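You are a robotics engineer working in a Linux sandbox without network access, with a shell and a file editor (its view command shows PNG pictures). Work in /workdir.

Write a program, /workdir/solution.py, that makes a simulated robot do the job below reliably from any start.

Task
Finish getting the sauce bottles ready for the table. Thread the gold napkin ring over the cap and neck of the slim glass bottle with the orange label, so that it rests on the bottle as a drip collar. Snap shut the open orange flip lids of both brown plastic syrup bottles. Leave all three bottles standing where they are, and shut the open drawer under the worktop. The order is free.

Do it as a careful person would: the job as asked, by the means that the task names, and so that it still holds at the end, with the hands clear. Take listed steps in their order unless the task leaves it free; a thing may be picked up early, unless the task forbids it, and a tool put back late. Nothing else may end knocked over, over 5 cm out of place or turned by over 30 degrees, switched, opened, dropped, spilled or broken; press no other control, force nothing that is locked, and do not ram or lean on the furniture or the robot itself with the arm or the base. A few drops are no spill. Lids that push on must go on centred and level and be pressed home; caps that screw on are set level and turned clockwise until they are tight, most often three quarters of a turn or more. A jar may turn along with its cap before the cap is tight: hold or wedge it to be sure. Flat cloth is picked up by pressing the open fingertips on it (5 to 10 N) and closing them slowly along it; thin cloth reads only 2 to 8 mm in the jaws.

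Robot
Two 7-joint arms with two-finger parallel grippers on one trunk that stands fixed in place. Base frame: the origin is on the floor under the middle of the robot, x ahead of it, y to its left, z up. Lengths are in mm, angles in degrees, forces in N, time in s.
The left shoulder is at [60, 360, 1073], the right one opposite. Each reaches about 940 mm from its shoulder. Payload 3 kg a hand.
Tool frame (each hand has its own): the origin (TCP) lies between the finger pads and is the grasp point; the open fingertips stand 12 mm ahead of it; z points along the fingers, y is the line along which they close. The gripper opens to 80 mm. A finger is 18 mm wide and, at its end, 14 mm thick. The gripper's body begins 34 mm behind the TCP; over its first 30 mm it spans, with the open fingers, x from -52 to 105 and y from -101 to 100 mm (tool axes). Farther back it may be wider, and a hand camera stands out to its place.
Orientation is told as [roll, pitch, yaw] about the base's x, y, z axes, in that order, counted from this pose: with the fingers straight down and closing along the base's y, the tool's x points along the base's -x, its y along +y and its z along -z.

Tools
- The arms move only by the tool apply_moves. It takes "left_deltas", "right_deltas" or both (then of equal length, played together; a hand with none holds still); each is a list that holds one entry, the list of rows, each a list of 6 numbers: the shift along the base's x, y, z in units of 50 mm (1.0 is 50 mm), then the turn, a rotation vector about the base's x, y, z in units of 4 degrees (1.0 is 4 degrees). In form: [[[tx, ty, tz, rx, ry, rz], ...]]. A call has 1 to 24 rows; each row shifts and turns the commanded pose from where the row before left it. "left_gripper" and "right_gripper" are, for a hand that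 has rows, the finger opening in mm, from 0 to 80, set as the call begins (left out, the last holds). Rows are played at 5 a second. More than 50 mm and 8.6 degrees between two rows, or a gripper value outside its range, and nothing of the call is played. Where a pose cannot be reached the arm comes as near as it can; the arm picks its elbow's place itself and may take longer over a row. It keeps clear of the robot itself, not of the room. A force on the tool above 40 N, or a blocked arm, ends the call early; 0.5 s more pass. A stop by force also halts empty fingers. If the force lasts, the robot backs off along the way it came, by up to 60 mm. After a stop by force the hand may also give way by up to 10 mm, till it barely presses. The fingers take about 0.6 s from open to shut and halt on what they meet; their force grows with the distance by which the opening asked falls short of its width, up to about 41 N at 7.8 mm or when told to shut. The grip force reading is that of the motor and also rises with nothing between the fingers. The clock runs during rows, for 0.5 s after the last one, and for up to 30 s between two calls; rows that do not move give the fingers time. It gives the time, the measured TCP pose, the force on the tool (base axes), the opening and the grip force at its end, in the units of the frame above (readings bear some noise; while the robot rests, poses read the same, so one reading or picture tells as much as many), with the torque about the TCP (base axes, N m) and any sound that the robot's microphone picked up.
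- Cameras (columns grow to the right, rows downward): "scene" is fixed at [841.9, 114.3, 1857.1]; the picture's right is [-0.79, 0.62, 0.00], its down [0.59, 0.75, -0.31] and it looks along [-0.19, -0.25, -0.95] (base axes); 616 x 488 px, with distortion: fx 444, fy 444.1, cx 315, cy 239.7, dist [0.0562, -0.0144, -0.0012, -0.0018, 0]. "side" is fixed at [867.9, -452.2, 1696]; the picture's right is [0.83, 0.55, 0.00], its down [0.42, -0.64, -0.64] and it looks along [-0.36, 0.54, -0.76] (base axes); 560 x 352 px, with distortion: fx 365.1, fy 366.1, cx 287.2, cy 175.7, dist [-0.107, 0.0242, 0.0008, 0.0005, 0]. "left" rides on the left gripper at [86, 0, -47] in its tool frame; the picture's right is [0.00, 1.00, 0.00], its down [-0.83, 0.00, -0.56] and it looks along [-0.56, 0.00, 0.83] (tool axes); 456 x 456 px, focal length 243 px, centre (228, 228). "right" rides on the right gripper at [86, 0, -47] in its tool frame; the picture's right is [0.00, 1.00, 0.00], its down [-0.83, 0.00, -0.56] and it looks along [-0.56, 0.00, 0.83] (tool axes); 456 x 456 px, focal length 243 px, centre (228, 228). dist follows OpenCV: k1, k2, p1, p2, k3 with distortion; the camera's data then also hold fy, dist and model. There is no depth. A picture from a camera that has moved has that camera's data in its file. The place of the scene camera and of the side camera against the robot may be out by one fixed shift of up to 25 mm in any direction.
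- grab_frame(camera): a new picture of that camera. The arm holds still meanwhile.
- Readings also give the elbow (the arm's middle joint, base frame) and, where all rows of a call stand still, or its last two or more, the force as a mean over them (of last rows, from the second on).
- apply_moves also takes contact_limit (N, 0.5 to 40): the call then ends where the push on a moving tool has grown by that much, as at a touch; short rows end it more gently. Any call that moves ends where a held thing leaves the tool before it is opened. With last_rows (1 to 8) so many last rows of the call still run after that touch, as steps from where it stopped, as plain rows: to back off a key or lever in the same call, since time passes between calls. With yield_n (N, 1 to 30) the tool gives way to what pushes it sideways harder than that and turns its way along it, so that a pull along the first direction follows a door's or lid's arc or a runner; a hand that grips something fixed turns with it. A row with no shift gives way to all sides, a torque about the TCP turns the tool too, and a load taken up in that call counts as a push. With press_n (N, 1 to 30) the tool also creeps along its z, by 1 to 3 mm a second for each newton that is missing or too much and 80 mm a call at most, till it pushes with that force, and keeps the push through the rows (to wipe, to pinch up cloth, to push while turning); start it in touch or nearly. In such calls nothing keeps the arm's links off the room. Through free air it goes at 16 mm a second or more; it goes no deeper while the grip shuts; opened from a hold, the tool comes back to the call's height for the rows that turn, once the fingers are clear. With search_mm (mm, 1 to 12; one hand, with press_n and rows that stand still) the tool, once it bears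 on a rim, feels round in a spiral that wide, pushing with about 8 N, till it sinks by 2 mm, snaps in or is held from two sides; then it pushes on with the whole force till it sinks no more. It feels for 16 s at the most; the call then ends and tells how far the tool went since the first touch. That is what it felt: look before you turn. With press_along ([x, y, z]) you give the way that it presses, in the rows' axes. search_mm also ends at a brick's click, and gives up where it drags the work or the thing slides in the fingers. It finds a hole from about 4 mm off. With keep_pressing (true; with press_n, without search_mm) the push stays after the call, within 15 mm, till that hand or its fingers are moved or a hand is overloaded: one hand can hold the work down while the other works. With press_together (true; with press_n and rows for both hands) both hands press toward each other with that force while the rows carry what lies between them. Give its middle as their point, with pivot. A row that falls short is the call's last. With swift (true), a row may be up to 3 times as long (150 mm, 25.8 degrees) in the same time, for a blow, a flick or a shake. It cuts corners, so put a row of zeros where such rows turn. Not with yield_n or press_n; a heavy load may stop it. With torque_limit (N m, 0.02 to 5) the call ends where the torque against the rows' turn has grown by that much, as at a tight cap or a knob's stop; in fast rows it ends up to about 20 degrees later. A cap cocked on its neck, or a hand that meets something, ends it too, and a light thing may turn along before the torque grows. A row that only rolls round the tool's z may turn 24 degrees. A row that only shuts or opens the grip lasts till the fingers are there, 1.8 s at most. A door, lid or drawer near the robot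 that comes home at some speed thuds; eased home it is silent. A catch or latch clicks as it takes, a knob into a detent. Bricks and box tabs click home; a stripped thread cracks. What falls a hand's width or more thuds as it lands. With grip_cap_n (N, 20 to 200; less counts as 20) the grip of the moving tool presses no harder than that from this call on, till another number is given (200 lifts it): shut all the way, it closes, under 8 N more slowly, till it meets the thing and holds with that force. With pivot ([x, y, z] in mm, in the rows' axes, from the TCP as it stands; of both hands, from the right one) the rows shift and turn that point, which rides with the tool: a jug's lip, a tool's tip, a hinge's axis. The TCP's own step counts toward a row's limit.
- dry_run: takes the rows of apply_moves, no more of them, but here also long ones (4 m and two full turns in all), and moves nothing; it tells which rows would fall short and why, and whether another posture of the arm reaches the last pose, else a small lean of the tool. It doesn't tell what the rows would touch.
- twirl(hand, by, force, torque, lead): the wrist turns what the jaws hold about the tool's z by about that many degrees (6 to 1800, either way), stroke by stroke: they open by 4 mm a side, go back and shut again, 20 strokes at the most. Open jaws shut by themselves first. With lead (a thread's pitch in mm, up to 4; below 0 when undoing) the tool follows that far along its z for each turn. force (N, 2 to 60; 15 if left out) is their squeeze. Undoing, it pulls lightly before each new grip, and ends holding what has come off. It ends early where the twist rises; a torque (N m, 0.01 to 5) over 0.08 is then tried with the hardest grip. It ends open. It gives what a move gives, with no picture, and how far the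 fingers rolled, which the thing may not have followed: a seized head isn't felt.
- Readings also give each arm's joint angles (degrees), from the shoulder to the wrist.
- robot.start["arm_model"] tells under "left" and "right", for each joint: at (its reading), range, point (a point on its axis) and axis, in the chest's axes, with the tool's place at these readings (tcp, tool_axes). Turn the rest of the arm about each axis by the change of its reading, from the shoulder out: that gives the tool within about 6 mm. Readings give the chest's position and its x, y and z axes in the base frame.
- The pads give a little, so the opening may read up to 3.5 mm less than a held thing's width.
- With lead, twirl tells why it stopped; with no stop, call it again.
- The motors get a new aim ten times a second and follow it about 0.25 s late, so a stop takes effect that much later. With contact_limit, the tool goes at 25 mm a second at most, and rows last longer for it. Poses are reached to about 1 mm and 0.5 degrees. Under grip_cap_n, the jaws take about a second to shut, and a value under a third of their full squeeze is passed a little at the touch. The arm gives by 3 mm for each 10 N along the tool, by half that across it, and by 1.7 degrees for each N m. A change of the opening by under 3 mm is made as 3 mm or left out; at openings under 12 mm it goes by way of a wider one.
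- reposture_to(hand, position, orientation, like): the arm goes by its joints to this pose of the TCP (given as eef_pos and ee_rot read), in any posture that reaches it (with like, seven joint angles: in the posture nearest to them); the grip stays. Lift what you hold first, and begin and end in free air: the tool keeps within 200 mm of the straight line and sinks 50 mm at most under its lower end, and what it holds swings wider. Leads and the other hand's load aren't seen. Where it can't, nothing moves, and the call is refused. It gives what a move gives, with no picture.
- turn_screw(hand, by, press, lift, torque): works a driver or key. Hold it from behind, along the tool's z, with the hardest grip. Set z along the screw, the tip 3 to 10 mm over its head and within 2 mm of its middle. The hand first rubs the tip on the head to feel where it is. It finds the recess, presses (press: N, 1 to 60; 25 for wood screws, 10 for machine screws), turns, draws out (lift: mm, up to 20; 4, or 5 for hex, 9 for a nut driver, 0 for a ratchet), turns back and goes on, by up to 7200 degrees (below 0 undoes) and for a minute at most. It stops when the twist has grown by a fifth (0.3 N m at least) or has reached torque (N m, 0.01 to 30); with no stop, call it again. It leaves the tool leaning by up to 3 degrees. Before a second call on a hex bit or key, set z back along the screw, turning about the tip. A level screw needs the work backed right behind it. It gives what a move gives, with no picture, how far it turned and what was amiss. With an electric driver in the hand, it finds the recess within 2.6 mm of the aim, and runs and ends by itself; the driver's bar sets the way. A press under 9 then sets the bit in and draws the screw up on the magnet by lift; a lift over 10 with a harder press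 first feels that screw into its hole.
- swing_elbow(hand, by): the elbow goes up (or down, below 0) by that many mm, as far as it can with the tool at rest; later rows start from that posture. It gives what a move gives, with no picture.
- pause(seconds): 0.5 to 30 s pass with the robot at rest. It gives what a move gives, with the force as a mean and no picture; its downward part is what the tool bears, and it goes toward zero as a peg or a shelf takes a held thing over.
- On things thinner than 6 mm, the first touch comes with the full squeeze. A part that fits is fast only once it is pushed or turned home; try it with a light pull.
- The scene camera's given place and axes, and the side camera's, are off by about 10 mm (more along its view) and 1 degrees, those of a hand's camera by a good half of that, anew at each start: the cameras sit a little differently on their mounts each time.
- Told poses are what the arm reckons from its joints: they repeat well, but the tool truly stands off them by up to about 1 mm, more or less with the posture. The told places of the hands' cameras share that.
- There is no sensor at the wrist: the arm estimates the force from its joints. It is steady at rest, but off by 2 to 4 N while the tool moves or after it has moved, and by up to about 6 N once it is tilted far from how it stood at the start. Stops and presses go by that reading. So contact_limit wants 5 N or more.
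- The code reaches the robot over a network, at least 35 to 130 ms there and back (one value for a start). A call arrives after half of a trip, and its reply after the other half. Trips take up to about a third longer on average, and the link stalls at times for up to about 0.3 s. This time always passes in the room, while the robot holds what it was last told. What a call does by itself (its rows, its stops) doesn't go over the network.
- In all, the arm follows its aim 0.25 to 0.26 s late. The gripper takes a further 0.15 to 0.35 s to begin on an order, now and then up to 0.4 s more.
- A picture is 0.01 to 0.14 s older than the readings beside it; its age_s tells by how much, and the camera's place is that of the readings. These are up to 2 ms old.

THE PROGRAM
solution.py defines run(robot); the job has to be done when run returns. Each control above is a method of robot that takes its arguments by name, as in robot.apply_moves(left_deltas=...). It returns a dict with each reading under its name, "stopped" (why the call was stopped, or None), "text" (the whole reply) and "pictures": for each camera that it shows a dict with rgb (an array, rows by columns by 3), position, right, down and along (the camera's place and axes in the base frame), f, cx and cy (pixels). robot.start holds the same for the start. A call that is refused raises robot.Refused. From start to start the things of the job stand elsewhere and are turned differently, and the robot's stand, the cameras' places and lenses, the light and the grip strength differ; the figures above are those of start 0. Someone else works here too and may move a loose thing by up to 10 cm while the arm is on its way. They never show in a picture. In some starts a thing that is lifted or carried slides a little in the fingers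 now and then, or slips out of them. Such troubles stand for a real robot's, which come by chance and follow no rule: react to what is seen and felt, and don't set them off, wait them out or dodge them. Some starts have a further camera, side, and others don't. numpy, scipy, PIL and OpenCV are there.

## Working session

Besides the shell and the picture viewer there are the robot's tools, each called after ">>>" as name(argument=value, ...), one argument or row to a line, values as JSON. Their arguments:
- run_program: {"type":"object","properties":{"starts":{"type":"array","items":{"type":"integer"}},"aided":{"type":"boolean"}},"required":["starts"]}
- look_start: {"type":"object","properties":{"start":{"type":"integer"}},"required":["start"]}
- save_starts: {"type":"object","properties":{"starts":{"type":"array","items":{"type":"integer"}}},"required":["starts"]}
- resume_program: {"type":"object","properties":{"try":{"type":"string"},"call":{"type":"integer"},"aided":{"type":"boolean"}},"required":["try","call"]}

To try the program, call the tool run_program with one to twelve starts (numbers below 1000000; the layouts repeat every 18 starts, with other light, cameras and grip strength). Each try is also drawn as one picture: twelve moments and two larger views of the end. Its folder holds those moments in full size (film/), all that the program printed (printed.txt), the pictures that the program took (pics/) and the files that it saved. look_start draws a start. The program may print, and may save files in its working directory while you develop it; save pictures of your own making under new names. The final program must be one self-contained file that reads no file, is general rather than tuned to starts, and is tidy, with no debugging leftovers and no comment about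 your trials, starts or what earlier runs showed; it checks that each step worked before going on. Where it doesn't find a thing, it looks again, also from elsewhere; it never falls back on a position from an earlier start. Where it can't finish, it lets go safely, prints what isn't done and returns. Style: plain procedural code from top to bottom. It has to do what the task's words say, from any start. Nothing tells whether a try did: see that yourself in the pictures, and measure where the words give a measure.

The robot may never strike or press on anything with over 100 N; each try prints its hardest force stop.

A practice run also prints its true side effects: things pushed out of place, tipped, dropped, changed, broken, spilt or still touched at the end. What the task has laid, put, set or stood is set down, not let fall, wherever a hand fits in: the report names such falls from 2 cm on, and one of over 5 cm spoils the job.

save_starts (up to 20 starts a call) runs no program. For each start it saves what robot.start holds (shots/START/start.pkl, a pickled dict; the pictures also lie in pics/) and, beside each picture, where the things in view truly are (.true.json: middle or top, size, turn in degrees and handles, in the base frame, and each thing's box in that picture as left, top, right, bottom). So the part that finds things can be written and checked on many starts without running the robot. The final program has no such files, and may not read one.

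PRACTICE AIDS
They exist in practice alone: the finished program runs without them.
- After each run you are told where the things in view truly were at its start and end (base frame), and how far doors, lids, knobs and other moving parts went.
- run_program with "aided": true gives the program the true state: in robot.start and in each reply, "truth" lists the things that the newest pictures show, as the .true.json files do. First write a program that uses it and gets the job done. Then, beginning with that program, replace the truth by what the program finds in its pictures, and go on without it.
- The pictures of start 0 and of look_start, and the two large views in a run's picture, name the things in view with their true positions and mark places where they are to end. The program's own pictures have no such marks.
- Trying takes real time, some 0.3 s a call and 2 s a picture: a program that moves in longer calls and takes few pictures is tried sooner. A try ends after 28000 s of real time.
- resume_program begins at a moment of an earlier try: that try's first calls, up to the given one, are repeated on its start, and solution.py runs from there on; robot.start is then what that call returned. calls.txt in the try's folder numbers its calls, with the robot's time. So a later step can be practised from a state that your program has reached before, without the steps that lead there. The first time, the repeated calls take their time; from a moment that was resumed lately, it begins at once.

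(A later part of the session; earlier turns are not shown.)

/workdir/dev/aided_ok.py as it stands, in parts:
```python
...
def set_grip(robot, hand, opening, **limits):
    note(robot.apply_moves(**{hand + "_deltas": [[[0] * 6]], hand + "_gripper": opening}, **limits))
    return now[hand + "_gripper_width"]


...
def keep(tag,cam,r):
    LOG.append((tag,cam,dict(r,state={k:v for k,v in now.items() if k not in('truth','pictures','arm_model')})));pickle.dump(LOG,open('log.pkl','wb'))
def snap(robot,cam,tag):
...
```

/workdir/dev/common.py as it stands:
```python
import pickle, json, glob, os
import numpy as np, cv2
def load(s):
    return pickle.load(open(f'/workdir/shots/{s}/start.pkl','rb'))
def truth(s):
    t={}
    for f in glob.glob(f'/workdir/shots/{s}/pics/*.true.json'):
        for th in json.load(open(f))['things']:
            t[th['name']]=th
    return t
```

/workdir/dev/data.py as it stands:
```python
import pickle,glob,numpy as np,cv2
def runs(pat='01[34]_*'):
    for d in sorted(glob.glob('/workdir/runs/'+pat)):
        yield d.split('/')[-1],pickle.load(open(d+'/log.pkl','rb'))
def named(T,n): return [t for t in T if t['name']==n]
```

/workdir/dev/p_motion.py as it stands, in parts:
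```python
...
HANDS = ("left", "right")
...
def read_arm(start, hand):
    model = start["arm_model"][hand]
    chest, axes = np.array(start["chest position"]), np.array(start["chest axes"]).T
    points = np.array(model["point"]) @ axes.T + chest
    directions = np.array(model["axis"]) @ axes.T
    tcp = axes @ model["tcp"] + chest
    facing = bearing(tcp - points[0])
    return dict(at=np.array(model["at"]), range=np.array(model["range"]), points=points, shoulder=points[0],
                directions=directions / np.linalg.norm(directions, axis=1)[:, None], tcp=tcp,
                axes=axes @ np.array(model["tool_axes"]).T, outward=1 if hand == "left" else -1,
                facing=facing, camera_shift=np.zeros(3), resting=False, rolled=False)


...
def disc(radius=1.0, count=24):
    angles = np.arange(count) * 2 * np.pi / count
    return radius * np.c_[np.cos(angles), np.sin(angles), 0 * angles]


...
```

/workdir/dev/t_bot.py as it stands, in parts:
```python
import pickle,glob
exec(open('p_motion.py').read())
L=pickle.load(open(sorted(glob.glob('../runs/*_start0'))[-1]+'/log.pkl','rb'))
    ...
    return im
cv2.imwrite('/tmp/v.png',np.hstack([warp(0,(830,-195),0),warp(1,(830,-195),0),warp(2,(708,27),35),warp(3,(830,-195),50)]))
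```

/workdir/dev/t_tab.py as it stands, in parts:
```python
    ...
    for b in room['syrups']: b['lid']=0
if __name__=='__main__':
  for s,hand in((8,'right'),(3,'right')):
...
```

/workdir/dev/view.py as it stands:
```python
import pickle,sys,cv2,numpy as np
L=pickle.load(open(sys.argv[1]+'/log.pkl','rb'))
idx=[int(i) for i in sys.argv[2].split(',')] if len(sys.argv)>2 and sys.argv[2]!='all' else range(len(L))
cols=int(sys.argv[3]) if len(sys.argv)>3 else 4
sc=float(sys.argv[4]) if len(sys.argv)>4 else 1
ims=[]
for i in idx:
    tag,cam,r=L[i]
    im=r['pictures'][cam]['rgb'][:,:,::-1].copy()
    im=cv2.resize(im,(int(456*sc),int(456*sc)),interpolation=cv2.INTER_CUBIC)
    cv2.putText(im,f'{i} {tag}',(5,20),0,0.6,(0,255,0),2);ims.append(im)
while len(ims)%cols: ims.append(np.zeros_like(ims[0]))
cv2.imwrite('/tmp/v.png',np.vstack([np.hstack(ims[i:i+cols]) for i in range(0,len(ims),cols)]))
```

View /tmp/v1.png

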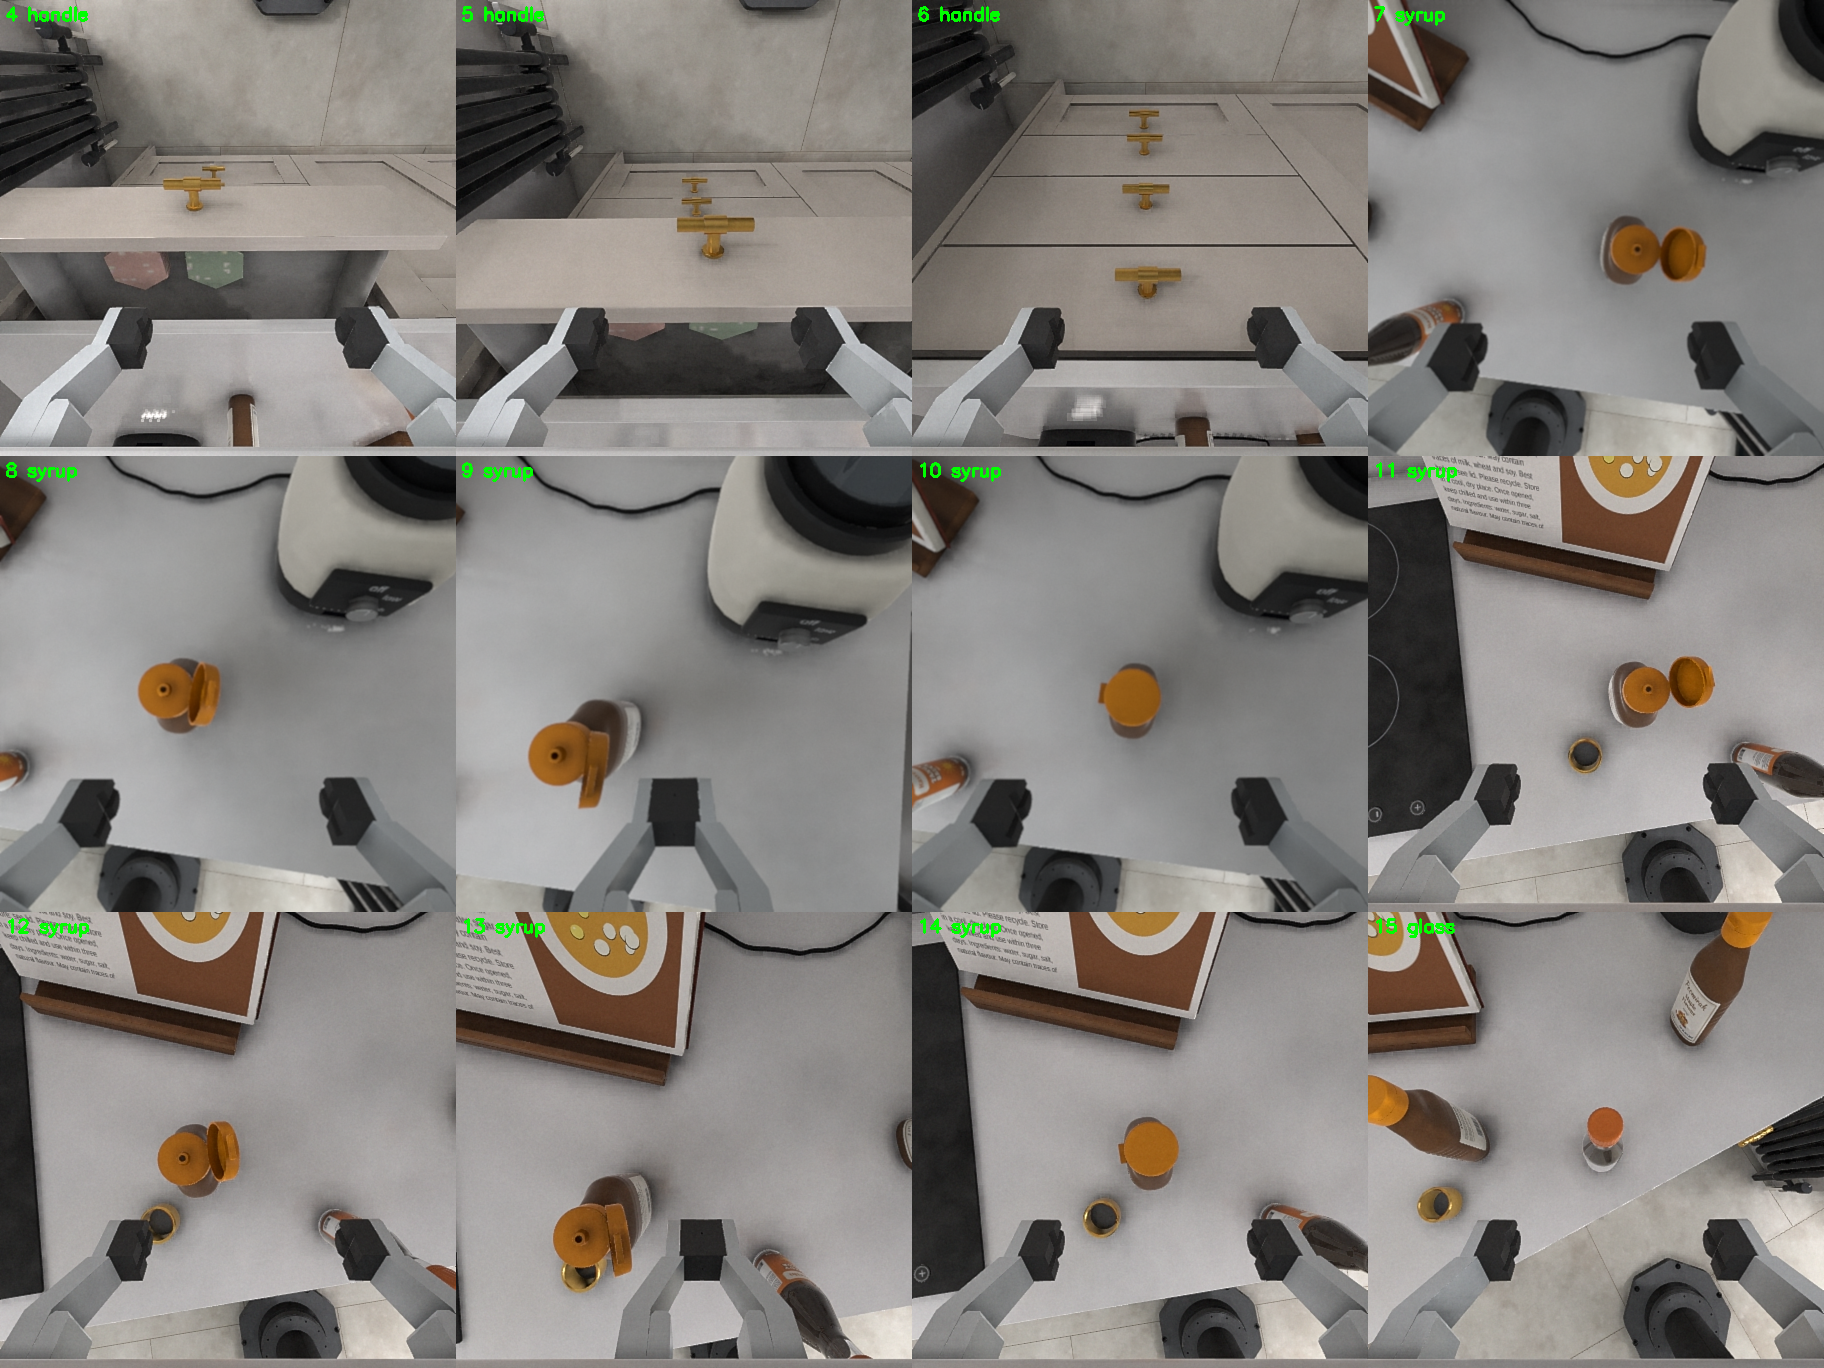

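View /tmp/v2.png

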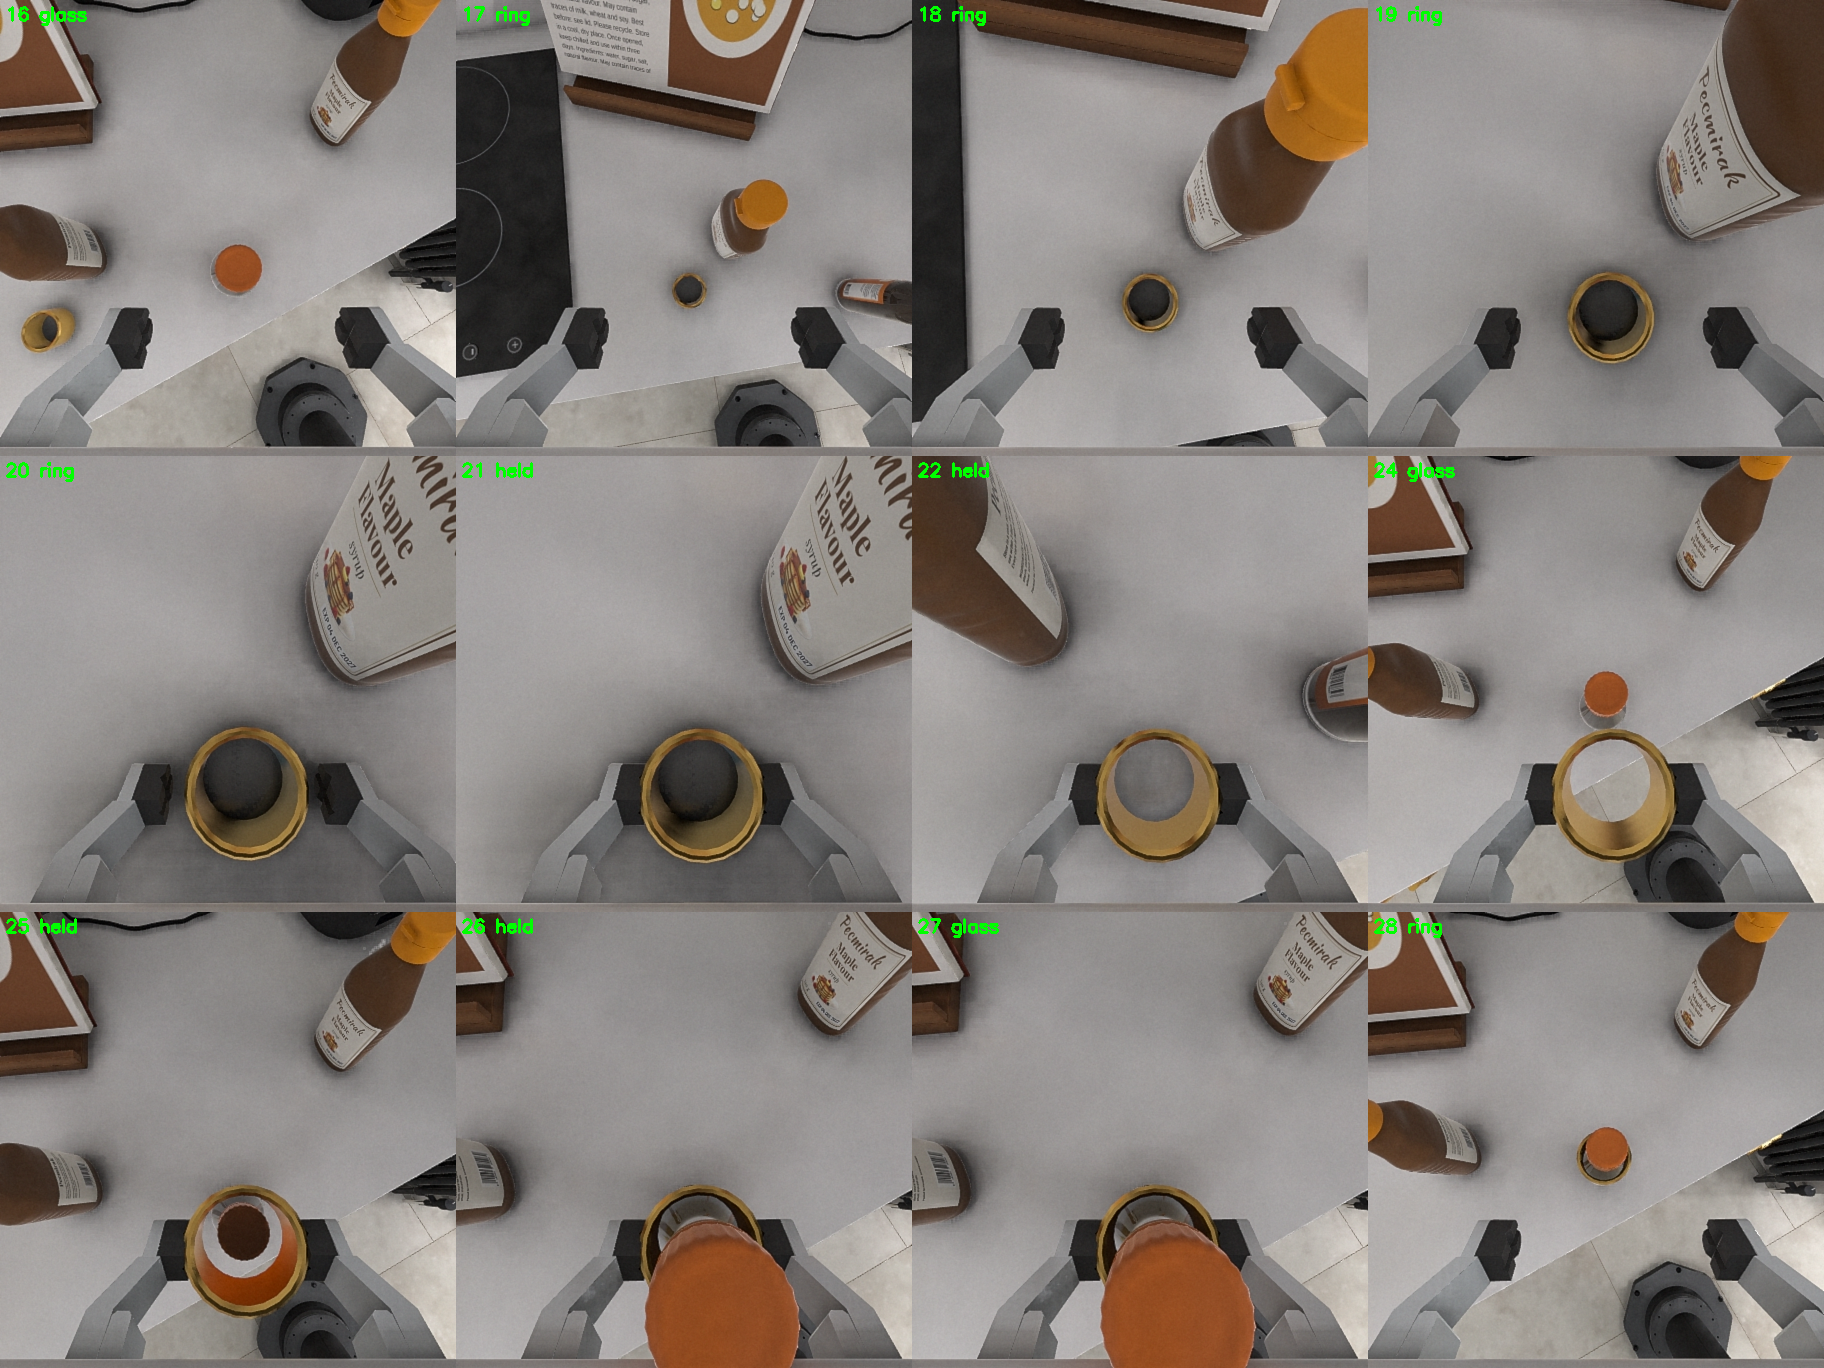

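```bash
cd /workdir/dev; cat > t_col.py <<'E'
from data import *
exec(open('p_motion.py').read())
def proj(p,P):
    d=np.atleast_2d(P)-np.array(p['position']);z=d@p['along'];x=(d@p['right'])/z;y=(d@p['down'])/z
    k=p.get('dist',[0]*5);r=x*x+y*y;g=1+k[0]*r+k[1]*r*r
    return np.c_[p['cx']+p['f']*x*g,p['cy']+p.get('fy',p['f'])*y*g]
def feats(rgb):
    im=rgb.astype(np.float32);s=im.reshape(-1,3)[::7];s=s[(s.min(1)>70)&(s.max(1)<245)]
    wb=np.median(s/s.mean(1,keepdims=True),0);ref=np.median(s.mean(1))
    im=cv2.GaussianBlur(im,(0,0),0.8)/wb.astype(np.float32)
    hsv=cv2.cvtColor(im,cv2.COLOR_RGB2HSV);hsv[...,0]=(hsv[...,0]+180)%360-180
    return hsv,wb,ref
if __name__=='__main__':
  ims=[]
  for name,L in runs():
    H=[]
    for tag,cam,r in L:
        if tag in('syrup','glass','ring'):
            hsv,wb,ref=feats(r['pictures'][cam]['rgb']);H.append(hsv.reshape(-1,3))
    H=np.vstack(H);H=H[H[:,2]>35]
    h=np.histogram2d(H[:,1],H[:,0],bins=(np.arange(0.1,1.011,.01),np.arange(0,70.1,.5)))[0][::-1]
    im=cv2.applyColorMap(np.uint8(np.clip(np.log(np.maximum(h,3)/3)/np.log(1000),0,1)*255),cv2.COLORMAP_INFERNO)
    im=cv2.resize(im,None,fx=2.2,fy=3,interpolation=0)
    for x in range(0,70,10): cv2.line(im,(int(x*4.4),0),(int(x*4.4),300),(90,90,90));cv2.putText(im,str(x),(int(x*4.4),268),0,.4,(255,255,255))
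    for s in (.2,.4,.6,.8): y=int((1.01-s)*300);cv2.line(im,(0,y),(310,y),(90,90,90));cv2.putText(im,str(s),(280,y),0,.4,(255,255,255))
    cv2.putText(im,name[4:]+str(wb.round(2))+' %d'%ref,(2,12),0,.4,(0,255,0));ims.append(im)
  cv2.imwrite('/tmp/v.png',np.vstack([np.hstack(ims[i:i+6]) for i in range(0,18,6)]))
E
python3 t_col.py
python3 - <<'E'
from common import *
ims=[]
for s in (2,3,7,8,13,17):
    P=load(s)['pictures'];row=[]
    for c in('scene','side','left','right'):
        im=P[c]['rgb'][:,:,::-1] if c in P else np.zeros((10,10,3),np.uint8)
        w={'scene':440,'side':500}.get(c,330);o=np.zeros((330,w,3),np.uint8);k=min(330/im.shape[0],w/im.shape[1]);im=cv2.resize(im,None,fx=k,fy=k,interpolation=cv2.INTER_AREA);o[:im.shape[0],:im.shape[1]]=im[:330,:w];row.append(o)
    ims.append(np.hstack(row))
cv2.imwrite('/tmp/v2.png',np.vstack(ims[:4]))
E
```

```text
(no output)
```

View /tmp/v.png

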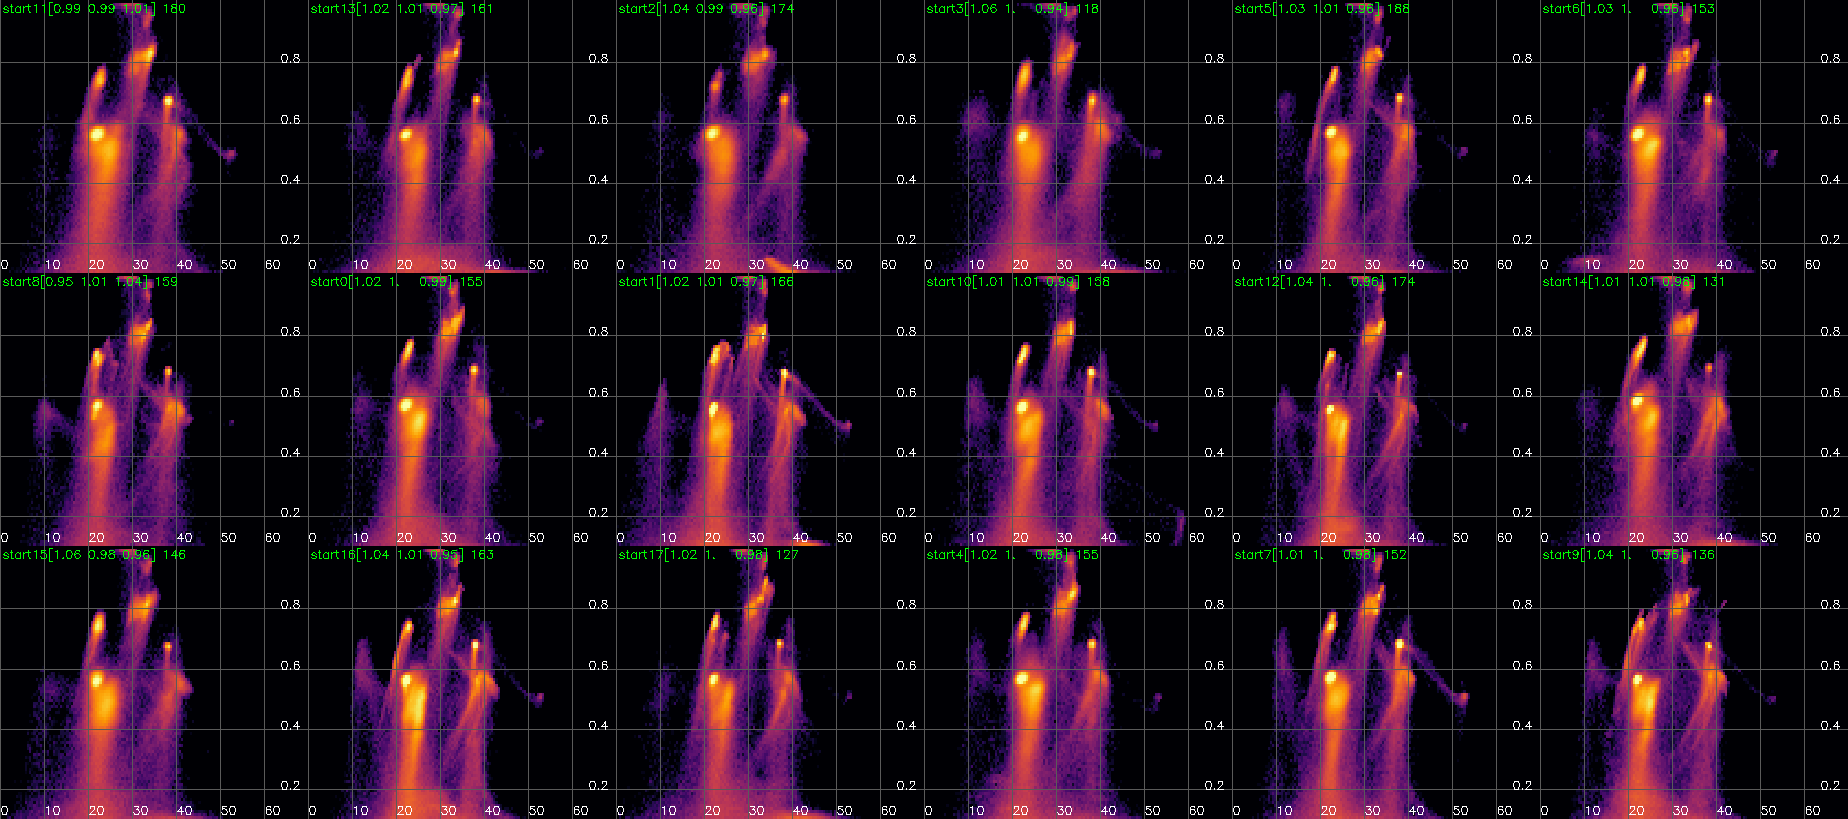

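View /tmp/v2.png

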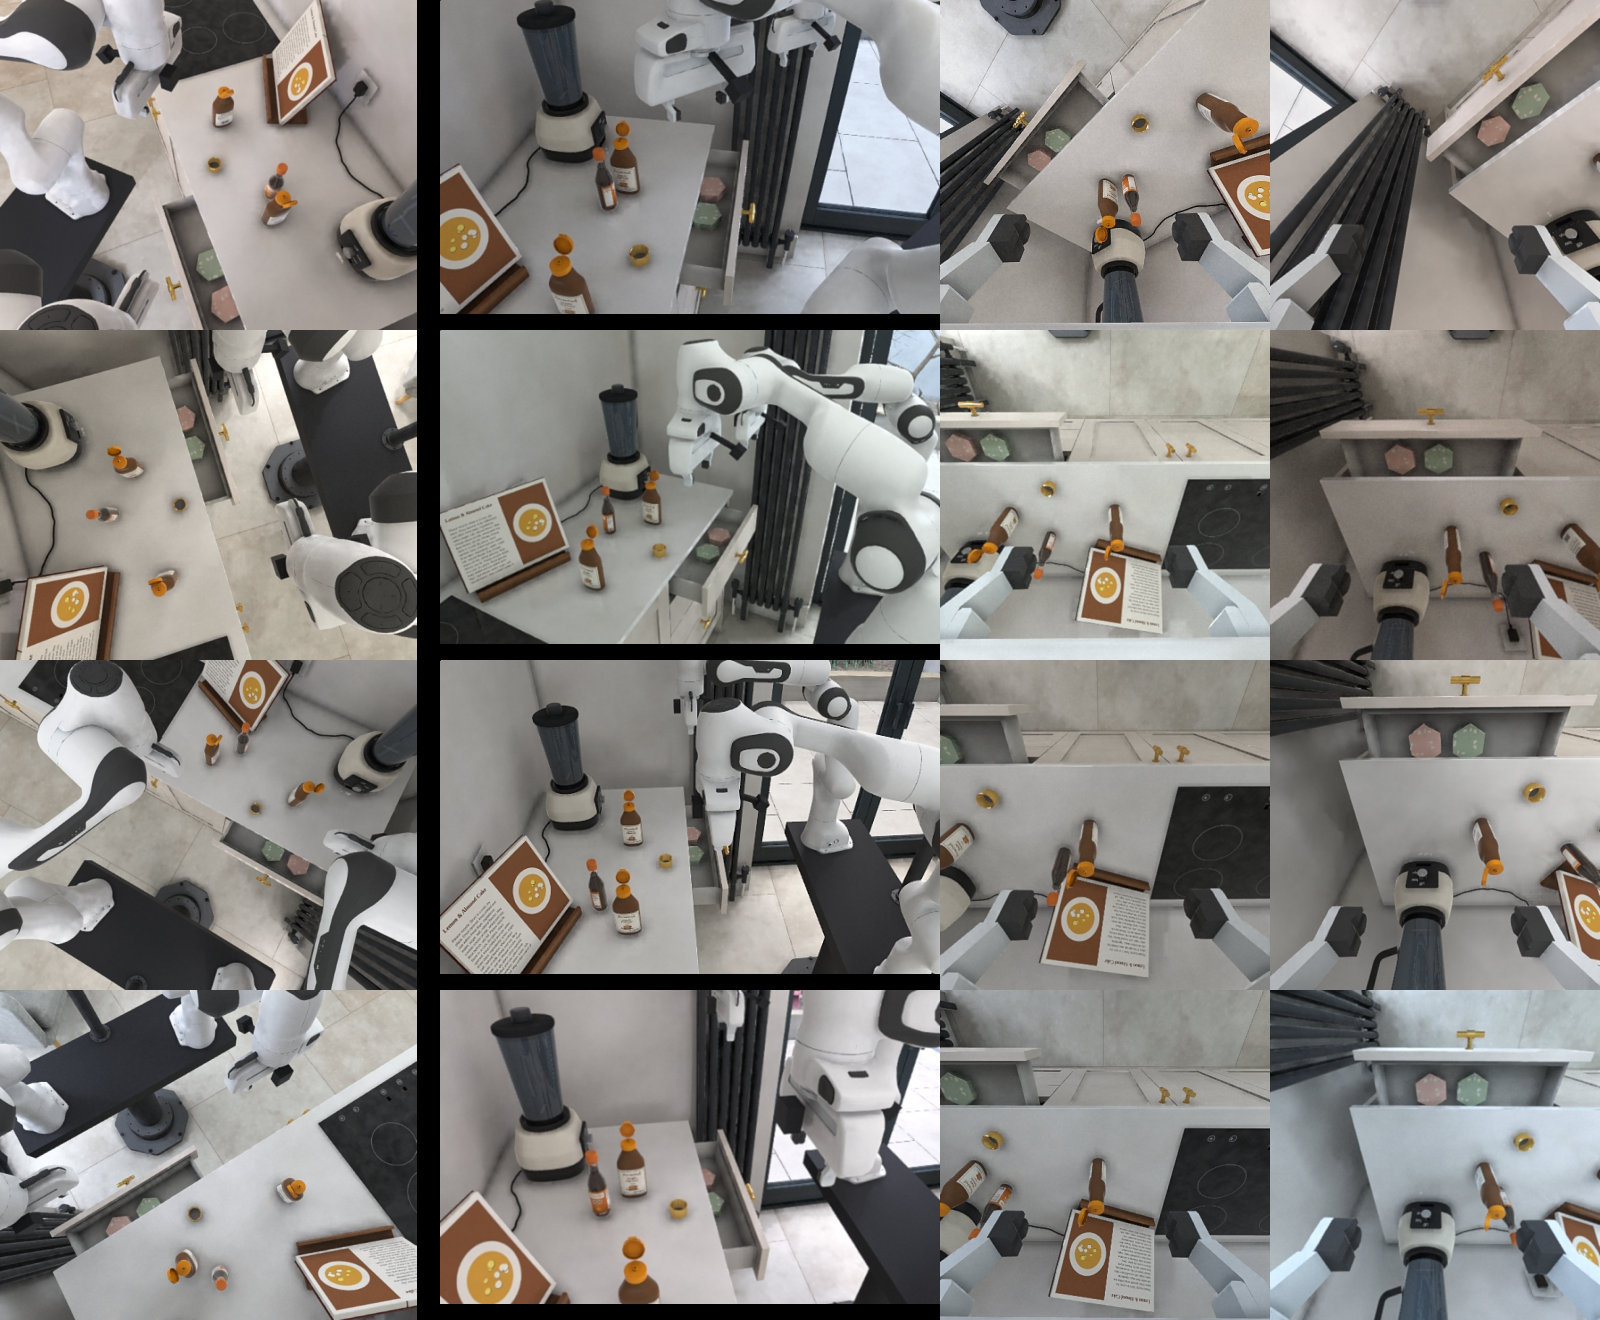

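```bash
cd /workdir/dev; grep -h "> held" ../runs/01[34]_*/trace.txt | awk '{printf "%s%s", $0, (NR%5?" |":"\n")}' | sed 's/  > held//g' | head -30; python3 - <<'E'
from data import *
ims=[]
for name,L in list(runs())[:12]:
    for h in('left','right'):
        G=[r['pictures'][c]['rgb'].max(2) for t,c,r in L if c==h and r['state'][h+'_gripper_width']>79][:3]
        m=np.max(G,0)[280:410,60:400].copy();cv2.putText(m,name[4:]+h[0]+str(len(G)),(110,20),0,.5,0);ims.append(m)
cv2.imwrite('/tmp/v.png',cv2.resize(np.vstack([np.hstack(ims[i:i+4]) for i in range(0,24,4)]),None,fx=1.3,fy=1.3,interpolation=cv2.INTER_CUBIC))
E
```

```text
 [-0.9, 0.6, 8.9] 1 42.5 | [-0.6, 0.7, 8.8] 1 42.5 | [-1.9, -0.3, 8.3] 1 42.5 | [-0.6, 0.2, 8.0] 1 42.5 | [-1.6, 0.6, 8.7] 1 42.5
 [-1.1, 0.1, 8.4] 0 42.5 | [-1.3, 0.0, 8.8] 1 42.5 | [-0.3, -0.9, 9.3] 1 42.6 | [-0.4, -1.5, 9.7] 1 42.6 | [0.7, -1.6, 9.7] 1 42.6
 [0.6, -1.2, 9.1] 1 42.6 | [-0.3, -1.6, 9.5] 0 42.6 | [0.6, -1.8, 9.4] 0 42.6 | [0.0, -1.3, 9.7] 1 42.6 | [-2.1, -0.6, 7.6] 0 45.2
 [-1.6, -0.8, 8.1] 0 45.2 | [-1.8, -0.5, 7.6] 0 45.2 | [-1.8, 0.0, 8.1] 0 45.2 | [-114.2, -31.2, 178.7] 171 16.4 | [-3.0, 0.3, 8.4] 0 44.2
 [-3.8, 0.5, 8.5] 0 44.2 | [-3.3, -0.1, 8.7] 0 44.2 | [-2.9, -0.2, 8.1] 0 44.2 | [-3.0, 0.9, 8.9] 5 44.2 | [-2.9, 0.7, 9.2] 4 44.2
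 [-2.9, 0.7, 8.9] 4 44.2 | [0.3, 0.4, 9.6] 0 45.0 | [0.5, 0.1, 10.3] 0 45.0 | [0.8, 0.7, 9.6] 0 45.0 | [1.1, 0.7, 9.1] 0 45.0
 [1.7, 0.0, 8.8] 3 45.0 | [1.0, 0.1, 9.4] 3 45.0 | [0.6, 0.8, 9.2] 3 45.0 | [-1.8, 0.1, 7.5] 0 44.8 | [-1.5, -0.0, 7.0] 0 44.8
 [-1.2, 0.1, 7.2] 0 44.8 | [-2.3, 0.2, 7.8] 0 44.8 | [-1.6, -1.1, 7.7] 0 44.8 | [-1.6, 0.1, 7.0] 0 44.8 | [-2.2, 0.0, 7.7] 0 44.8
 [-2.1, 1.0, 13.4] 0 41.9 | [-2.5, 0.6, 12.9] 0 41.9 | [-2.5, 0.8, 13.8] 0 41.9 | [-2.4, 0.0, 13.4] 0 41.9 | [-0.9, -0.1, 12.7] 3 41.9
 [-2.6, 0.2, 13.7] 3 41.9 | [-2.7, 0.2, 13.8] 3 41.9 | [-2.3, 0.2, 7.3] 0 44.7 | [-2.4, 0.1, 7.5] 0 44.7 | [-2.3, -0.2, 7.0] 0 44.7
 [-2.8, -0.5, 7.5] 0 44.7 | [-2.4, 0.1, 7.5] 0 44.7 | [-1.7, -1.2, 7.2] 0 44.8 | [-2.4, -0.8, 6.7] 1 44.8 | [-2.3, -1.2, 7.3] 3 44.8
 [-2.8, -0.6, 7.4] 3 44.8 | [-2.0, -1.0, 7.6] 3 44.8 | [-2.2, 1.2, 8.4] 0 45.3 | [-2.7, 0.9, 8.1] 0 45.3 | [-2.3, 0.7, 8.0] 0 45.3
 [-2.5, 0.4, 7.9] 1 45.3 | [-2.7, 0.4, 8.0] 0 45.3 | [-2.8, 0.3, 8.3] 0 45.2 | [-21.2, -0.5, 16.4] 0 41.2 | [-21.2, 0.4, 15.8] 0 41.2
 [-21.7, 0.4, 16.2] 0 41.2 | [-21.4, 0.2, 16.5] 0 41.2 | [-1.8, -0.4, 7.0] 0 45.2 | [-2.2, 0.6, 7.0] 0 45.2 | [-2.0, 0.9, 7.4] 0 45.2
 [-2.4, 0.4, 7.9] 0 45.2 | [-1.3, 0.3, 7.4] 0 45.2 | [-2.9, -0.6, 7.4] 0 44.8 | [-1.9, -0.8, 7.8] 0 44.8 | [-2.2, -1.0, 8.8] 0 44.8
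 [-2.7, -1.2, 8.0] 0 44.8 | [-2.0, -0.7, 7.9] 0 44.8 | [-1.4, -0.2, 7.6] 0 45.3 | [-1.8, 0.2, 7.3] 0 45.3 | [-1.8, -1.2, 7.4] 0 45.3
 [-1.9, -1.1, 7.9] 0 45.3 | [-1.5, -1.2, 7.2] 0 45.3 | [-1.7, 0.6, 7.8] 0 42.9 | [-1.8, -0.1, 7.7] 0 42.9 | [-1.7, -0.1, 7.6] 0 42.9
 [-1.9, 1.4, 7.9] 0 42.9 | [-2.2, 0.4, 7.8] 0 42.9 | [0.3, 0.8, 9.6] 0 42.2 | [-0.0, 0.5, 9.7] 0 42.2 | [0.7, 0.5, 9.3] 0 42.2
 [0.2, 0.6, 10.5] 0 42.2 | [0.7, 0.9, 9.3] 0 42.2 | [-0.8, -1.2, 10.9] 0 43.8 | [-0.5, -0.5, 10.7] 1 43.8 | [1.4, -1.1, 12.9] 0 42.0
 [2.0, -0.9, 13.0] 0 42.0 | [1.7, -0.7, 13.0] 0 42.0 | [-3.1, -1.0, 7.2] 0 44.9 | [-2.9, -0.9, 7.5] 1 44.9 | [-3.0, -0.6, 6.5] 0 44.9
 [-2.8, -0.1, 7.2] 0 44.9 | [-2.8, -0.1, 7.1] 0 44.9 |
```

View /tmp/v.png

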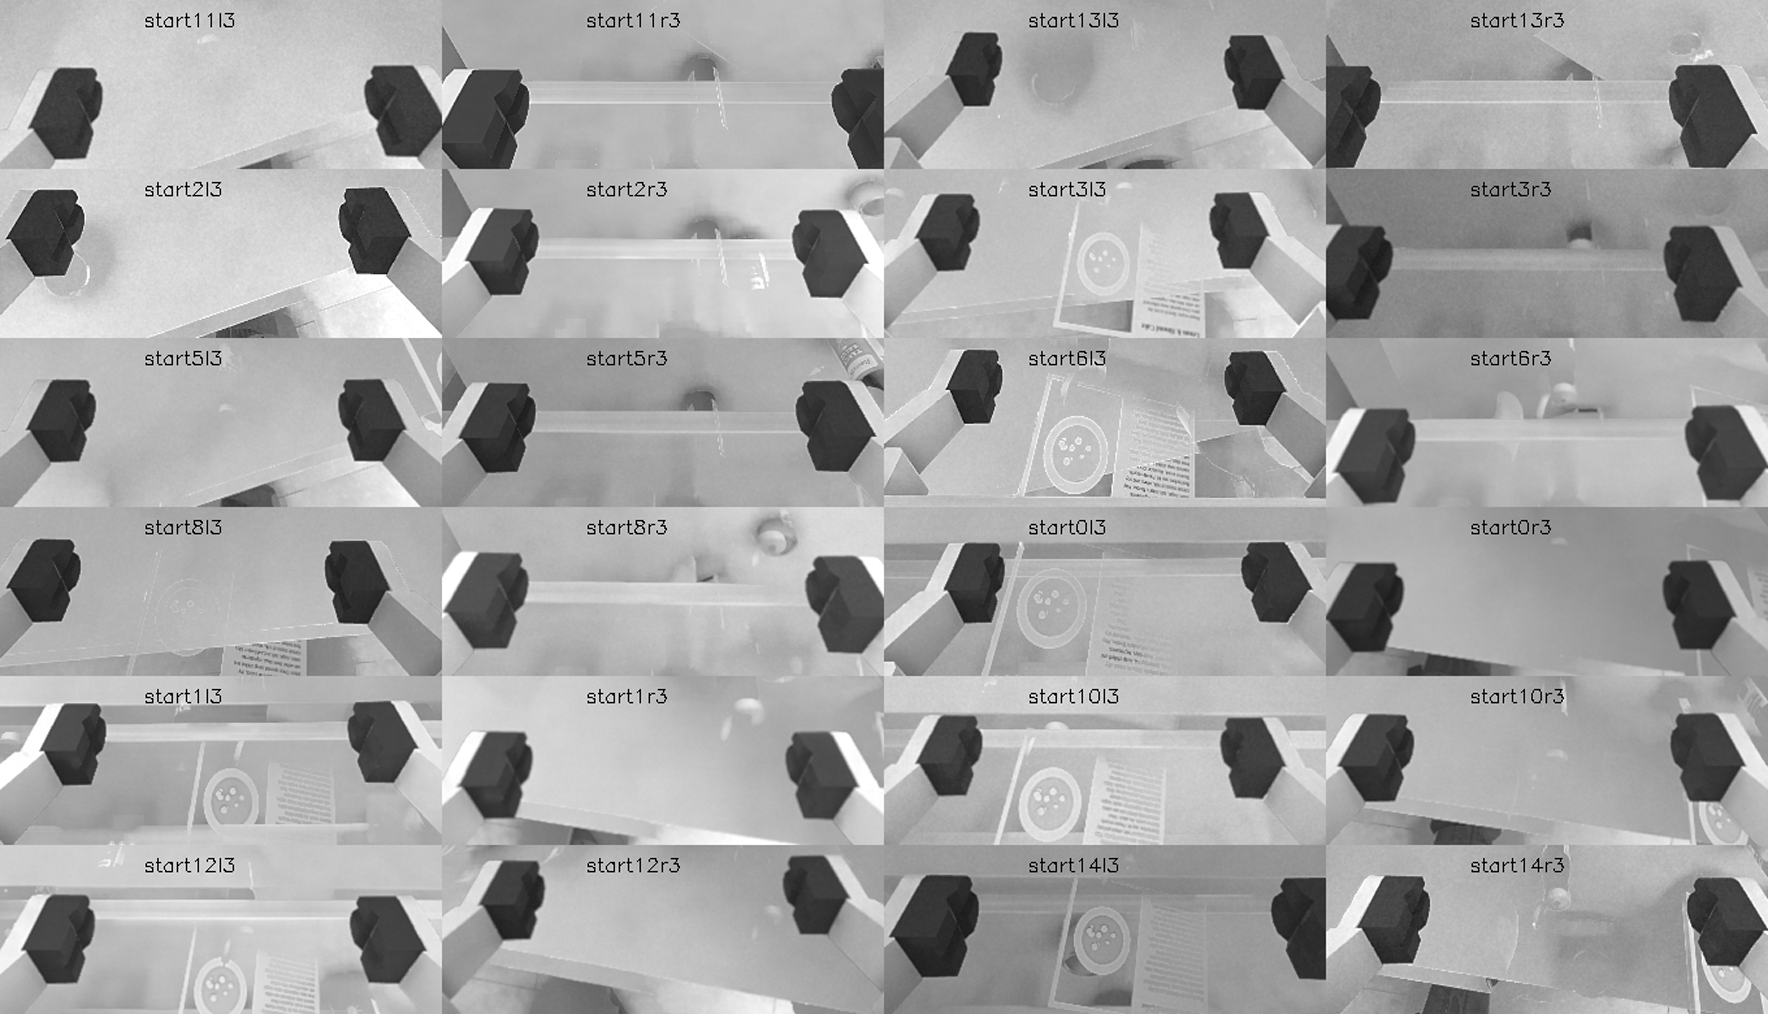

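```bash
cd /workdir/dev; f=$(grep -l "held \[-21" ../runs/01[34]_*/trace.txt); echo $f; grep -n -B8 -A14 "held \[-21.2, -0.5" $f | cut -c1-230; python3 - <<E
import pickle
L=pickle.load(open("$(dirname $f)/log.pkl",'rb'));print([(i,t) for i,(t,c,r) in enumerate(L)][15:])
E
python3 view.py $(dirname $f) 19,20,21,22,23,24,25,26 4 0.8
```

```text
../runs/014_start12/trace.txt
63-  > ring [753.0, 132.0, 924.0] 0
64-   l 118.8 [749.5, 133.4, 931.8] err 0.9 q [18, 33, 1, 114, 0, -12, -180] sw 2 F [-0.7, -2.2, 1.6] w 61.6 {'contact_limit': 8}  
65-  > ring [753.0, 132.0, 924.0] 0
66-grip 45.2 36.9
67-  > held [-2.8, 0.3, 8.3] 0 45.2
68-thread plan -21.7 45 95.5 [28.1, 38.4, -3.4, 85.2, -5.7, 11.6, -170.2]
69-way [951, 951, 951, 951, 951, 951, 1031, 1031, 1131, 1131, 1139, 1139, 1139]
70-   l 123.1 [760.9, 65.5, 951.6] err 0.7 q [28, 35, -4, 107, 8, -7, -183] sw -10 F [0.4, -1.9, 0.7] w 41.2   
71:  > held [-21.2, -0.5, 16.4] 0 41.2
72-   l 126.9 [770.7, 15.9, 1139.2] err 0.9 q [36, 24, -12, 94, 2, 18, -176] sw -17 F [-0.7, -2.4, 0.5] w 41.2   
73-  > held [-21.2, 0.4, 15.8] 0 41.2
74-  > glass [816.0, -3.0, 1001.0] 0
75-   l 129.7 [819.8, -3.1, 1143.8] err 1.8 q [35, 35, -12, 77, 5, 24, -178] sw -18 F [-0.1, -2.3, -0.4] w 41.2   
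76-  > held [-21.7, 0.4, 16.2] 0 41.2
77-   l 135.0 [820.3, -3.1, 1064.8] err 5.1 q [33, 39, -9, 82, 5, 15, -178] sw -16 F [0.0, -1.6, 2.1] w 41.2 {'contact_limit': 7} stopped in row 22 (left hand): the force on the tool changed by as muc 
78-  > held [-21.4, 0.2, 16.5] 0 41.2
79-  > glass [816.0, -3.0, 1002.0] 0
80-   l 138.8 [812.3, -0.9, 1123.3] err 0.7 q [33, 34, -9, 81, 3, 21, -177] sw -14 F [-1.2, -2.5, -0.4] w 60.2   
81-   l 139.8 [769.4, 15.3, 1145.2] err 0.8 q [35, 24, -10, 94, 0, 18, -175] sw -14 F [0.2, -2.4, 1.2] w 80.0 {'left_gripper': 80}  
82-  > ring [816.0, -3.0, 1032.0] 3
83-   l 141.2 [769.2, 15.4, 1236.9] err 0.9 q [36, 21, -11, 84, 1, 30, -176] sw -13 F [-0.5, -3.2, 1.3] w 80.0   
84-   l 146.1 [351.7, 229.1, 1402.7] err 0.5 q [22, -31, 1, 98, 1, 112, -1] sw -6 F [-0.5, -1.4, -0.5] w 80.0 swing  
[(15, 'glass'), (16, 'glass'), (17, 'ring'), (18, 'ring'), (19, 'ring'), (20, 'ring'), (21, 'held'), (22, 'held'), (23, 'held'), (24, 'glass'), (25, 'held'), (26, 'held'), (27, 'glass'), (28, 'ring')]
```

View /tmp/v.png

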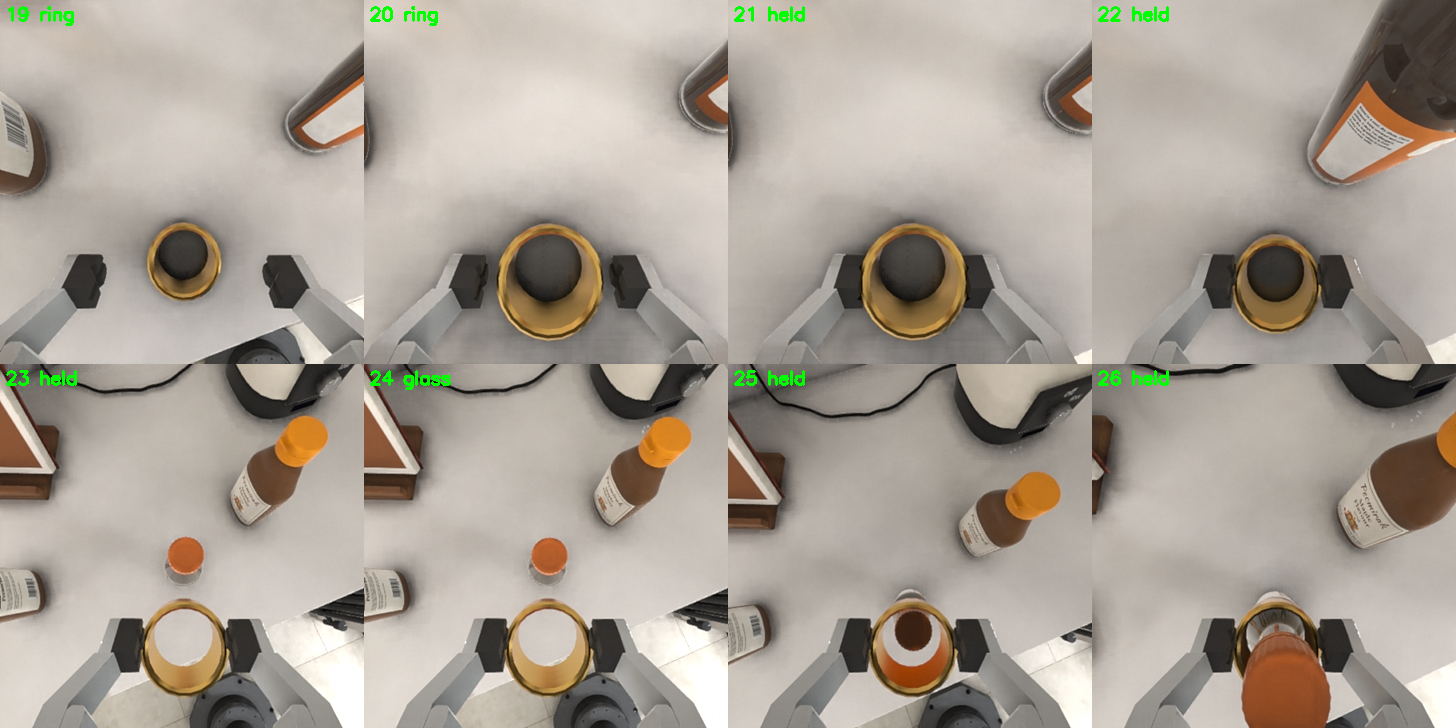

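```bash
cd /workdir/dev; cat > t_fit.py <<'E'
from data import *
exec(open('p_motion.py').read())
AROUND = disc(1, 60)[:, :2]
COLOURS = dict(amber=((26.5, 0.70), (36, 1)), coral=((15, 0.64), (26, 1)), gold=((33, 0.28), (50, 0.80)))
def develop(picture):
    lens = np.array([[picture["f"], 0, picture["cx"]], [0, picture.get("fy", picture["f"]), picture["cy"]], [0, 0, 1]])
    rgb = cv2.undistort(picture["rgb"], lens, np.array(picture.get("dist", np.zeros(5)))).astype(np.float32)
    greys = rgb[(rgb.min(2) > 60) & (rgb.max(2) < 245)]
    cast = np.median(greys / greys.mean(1, keepdims=True), 0)
    hsv = cv2.cvtColor(cv2.GaussianBlur(rgb, (0, 0), 0.8) / cast, cv2.COLOR_RGB2HSV)
    view = {name: cv2.inRange(hsv, (*low, 35), (*high, 999)) for name, (low, high) in COLOURS.items()}
    axes=np.array([picture["right"], picture["down"], picture["along"]])
    return dict(view, origin=np.array(picture["position"],float), matrix=lens @ axes,rgb=rgb/cast,axes=axes,lens=lens)
if __name__=='__main__':
    import sys
    ims=[]
    for name,L in runs(sys.argv[1]):
        for i in map(int,sys.argv[2].split(',')):
            t,c,r=L[i];v=develop(r['pictures'][c]);im=np.clip(v['rgb'][:,:,::-1],0,255).astype(np.uint8).copy()
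            for k,col in(('amber',(255,0,0)),('coral',(255,0,255)),('gold',(0,200,0))):
                m=v[k]>0;im[m]=im[m]*0.4+np.array(col)*0.6
            o=np.zeros((456,456 if c in HANDS else 616,3),np.uint8);o[:min(456,im.shape[0]),:im.shape[1]]=im[:456];ims.append(o)
    n=int(sys.argv[3]);rows=[np.hstack(ims[i:i+n]) for i in range(0,len(ims),n)];w=max(r.shape[1] for r in rows)
    cv2.imwrite('/tmp/v.png',np.vstack([np.pad(r,((0,0),(0,w-r.shape[1]),(0,0))) for r in rows]))
E
python3 t_fit.py 014_start14 0,1,2,5,6,7,9,14,15,17,18,20,23,25,26,28 4
```

```text
(no output)
```

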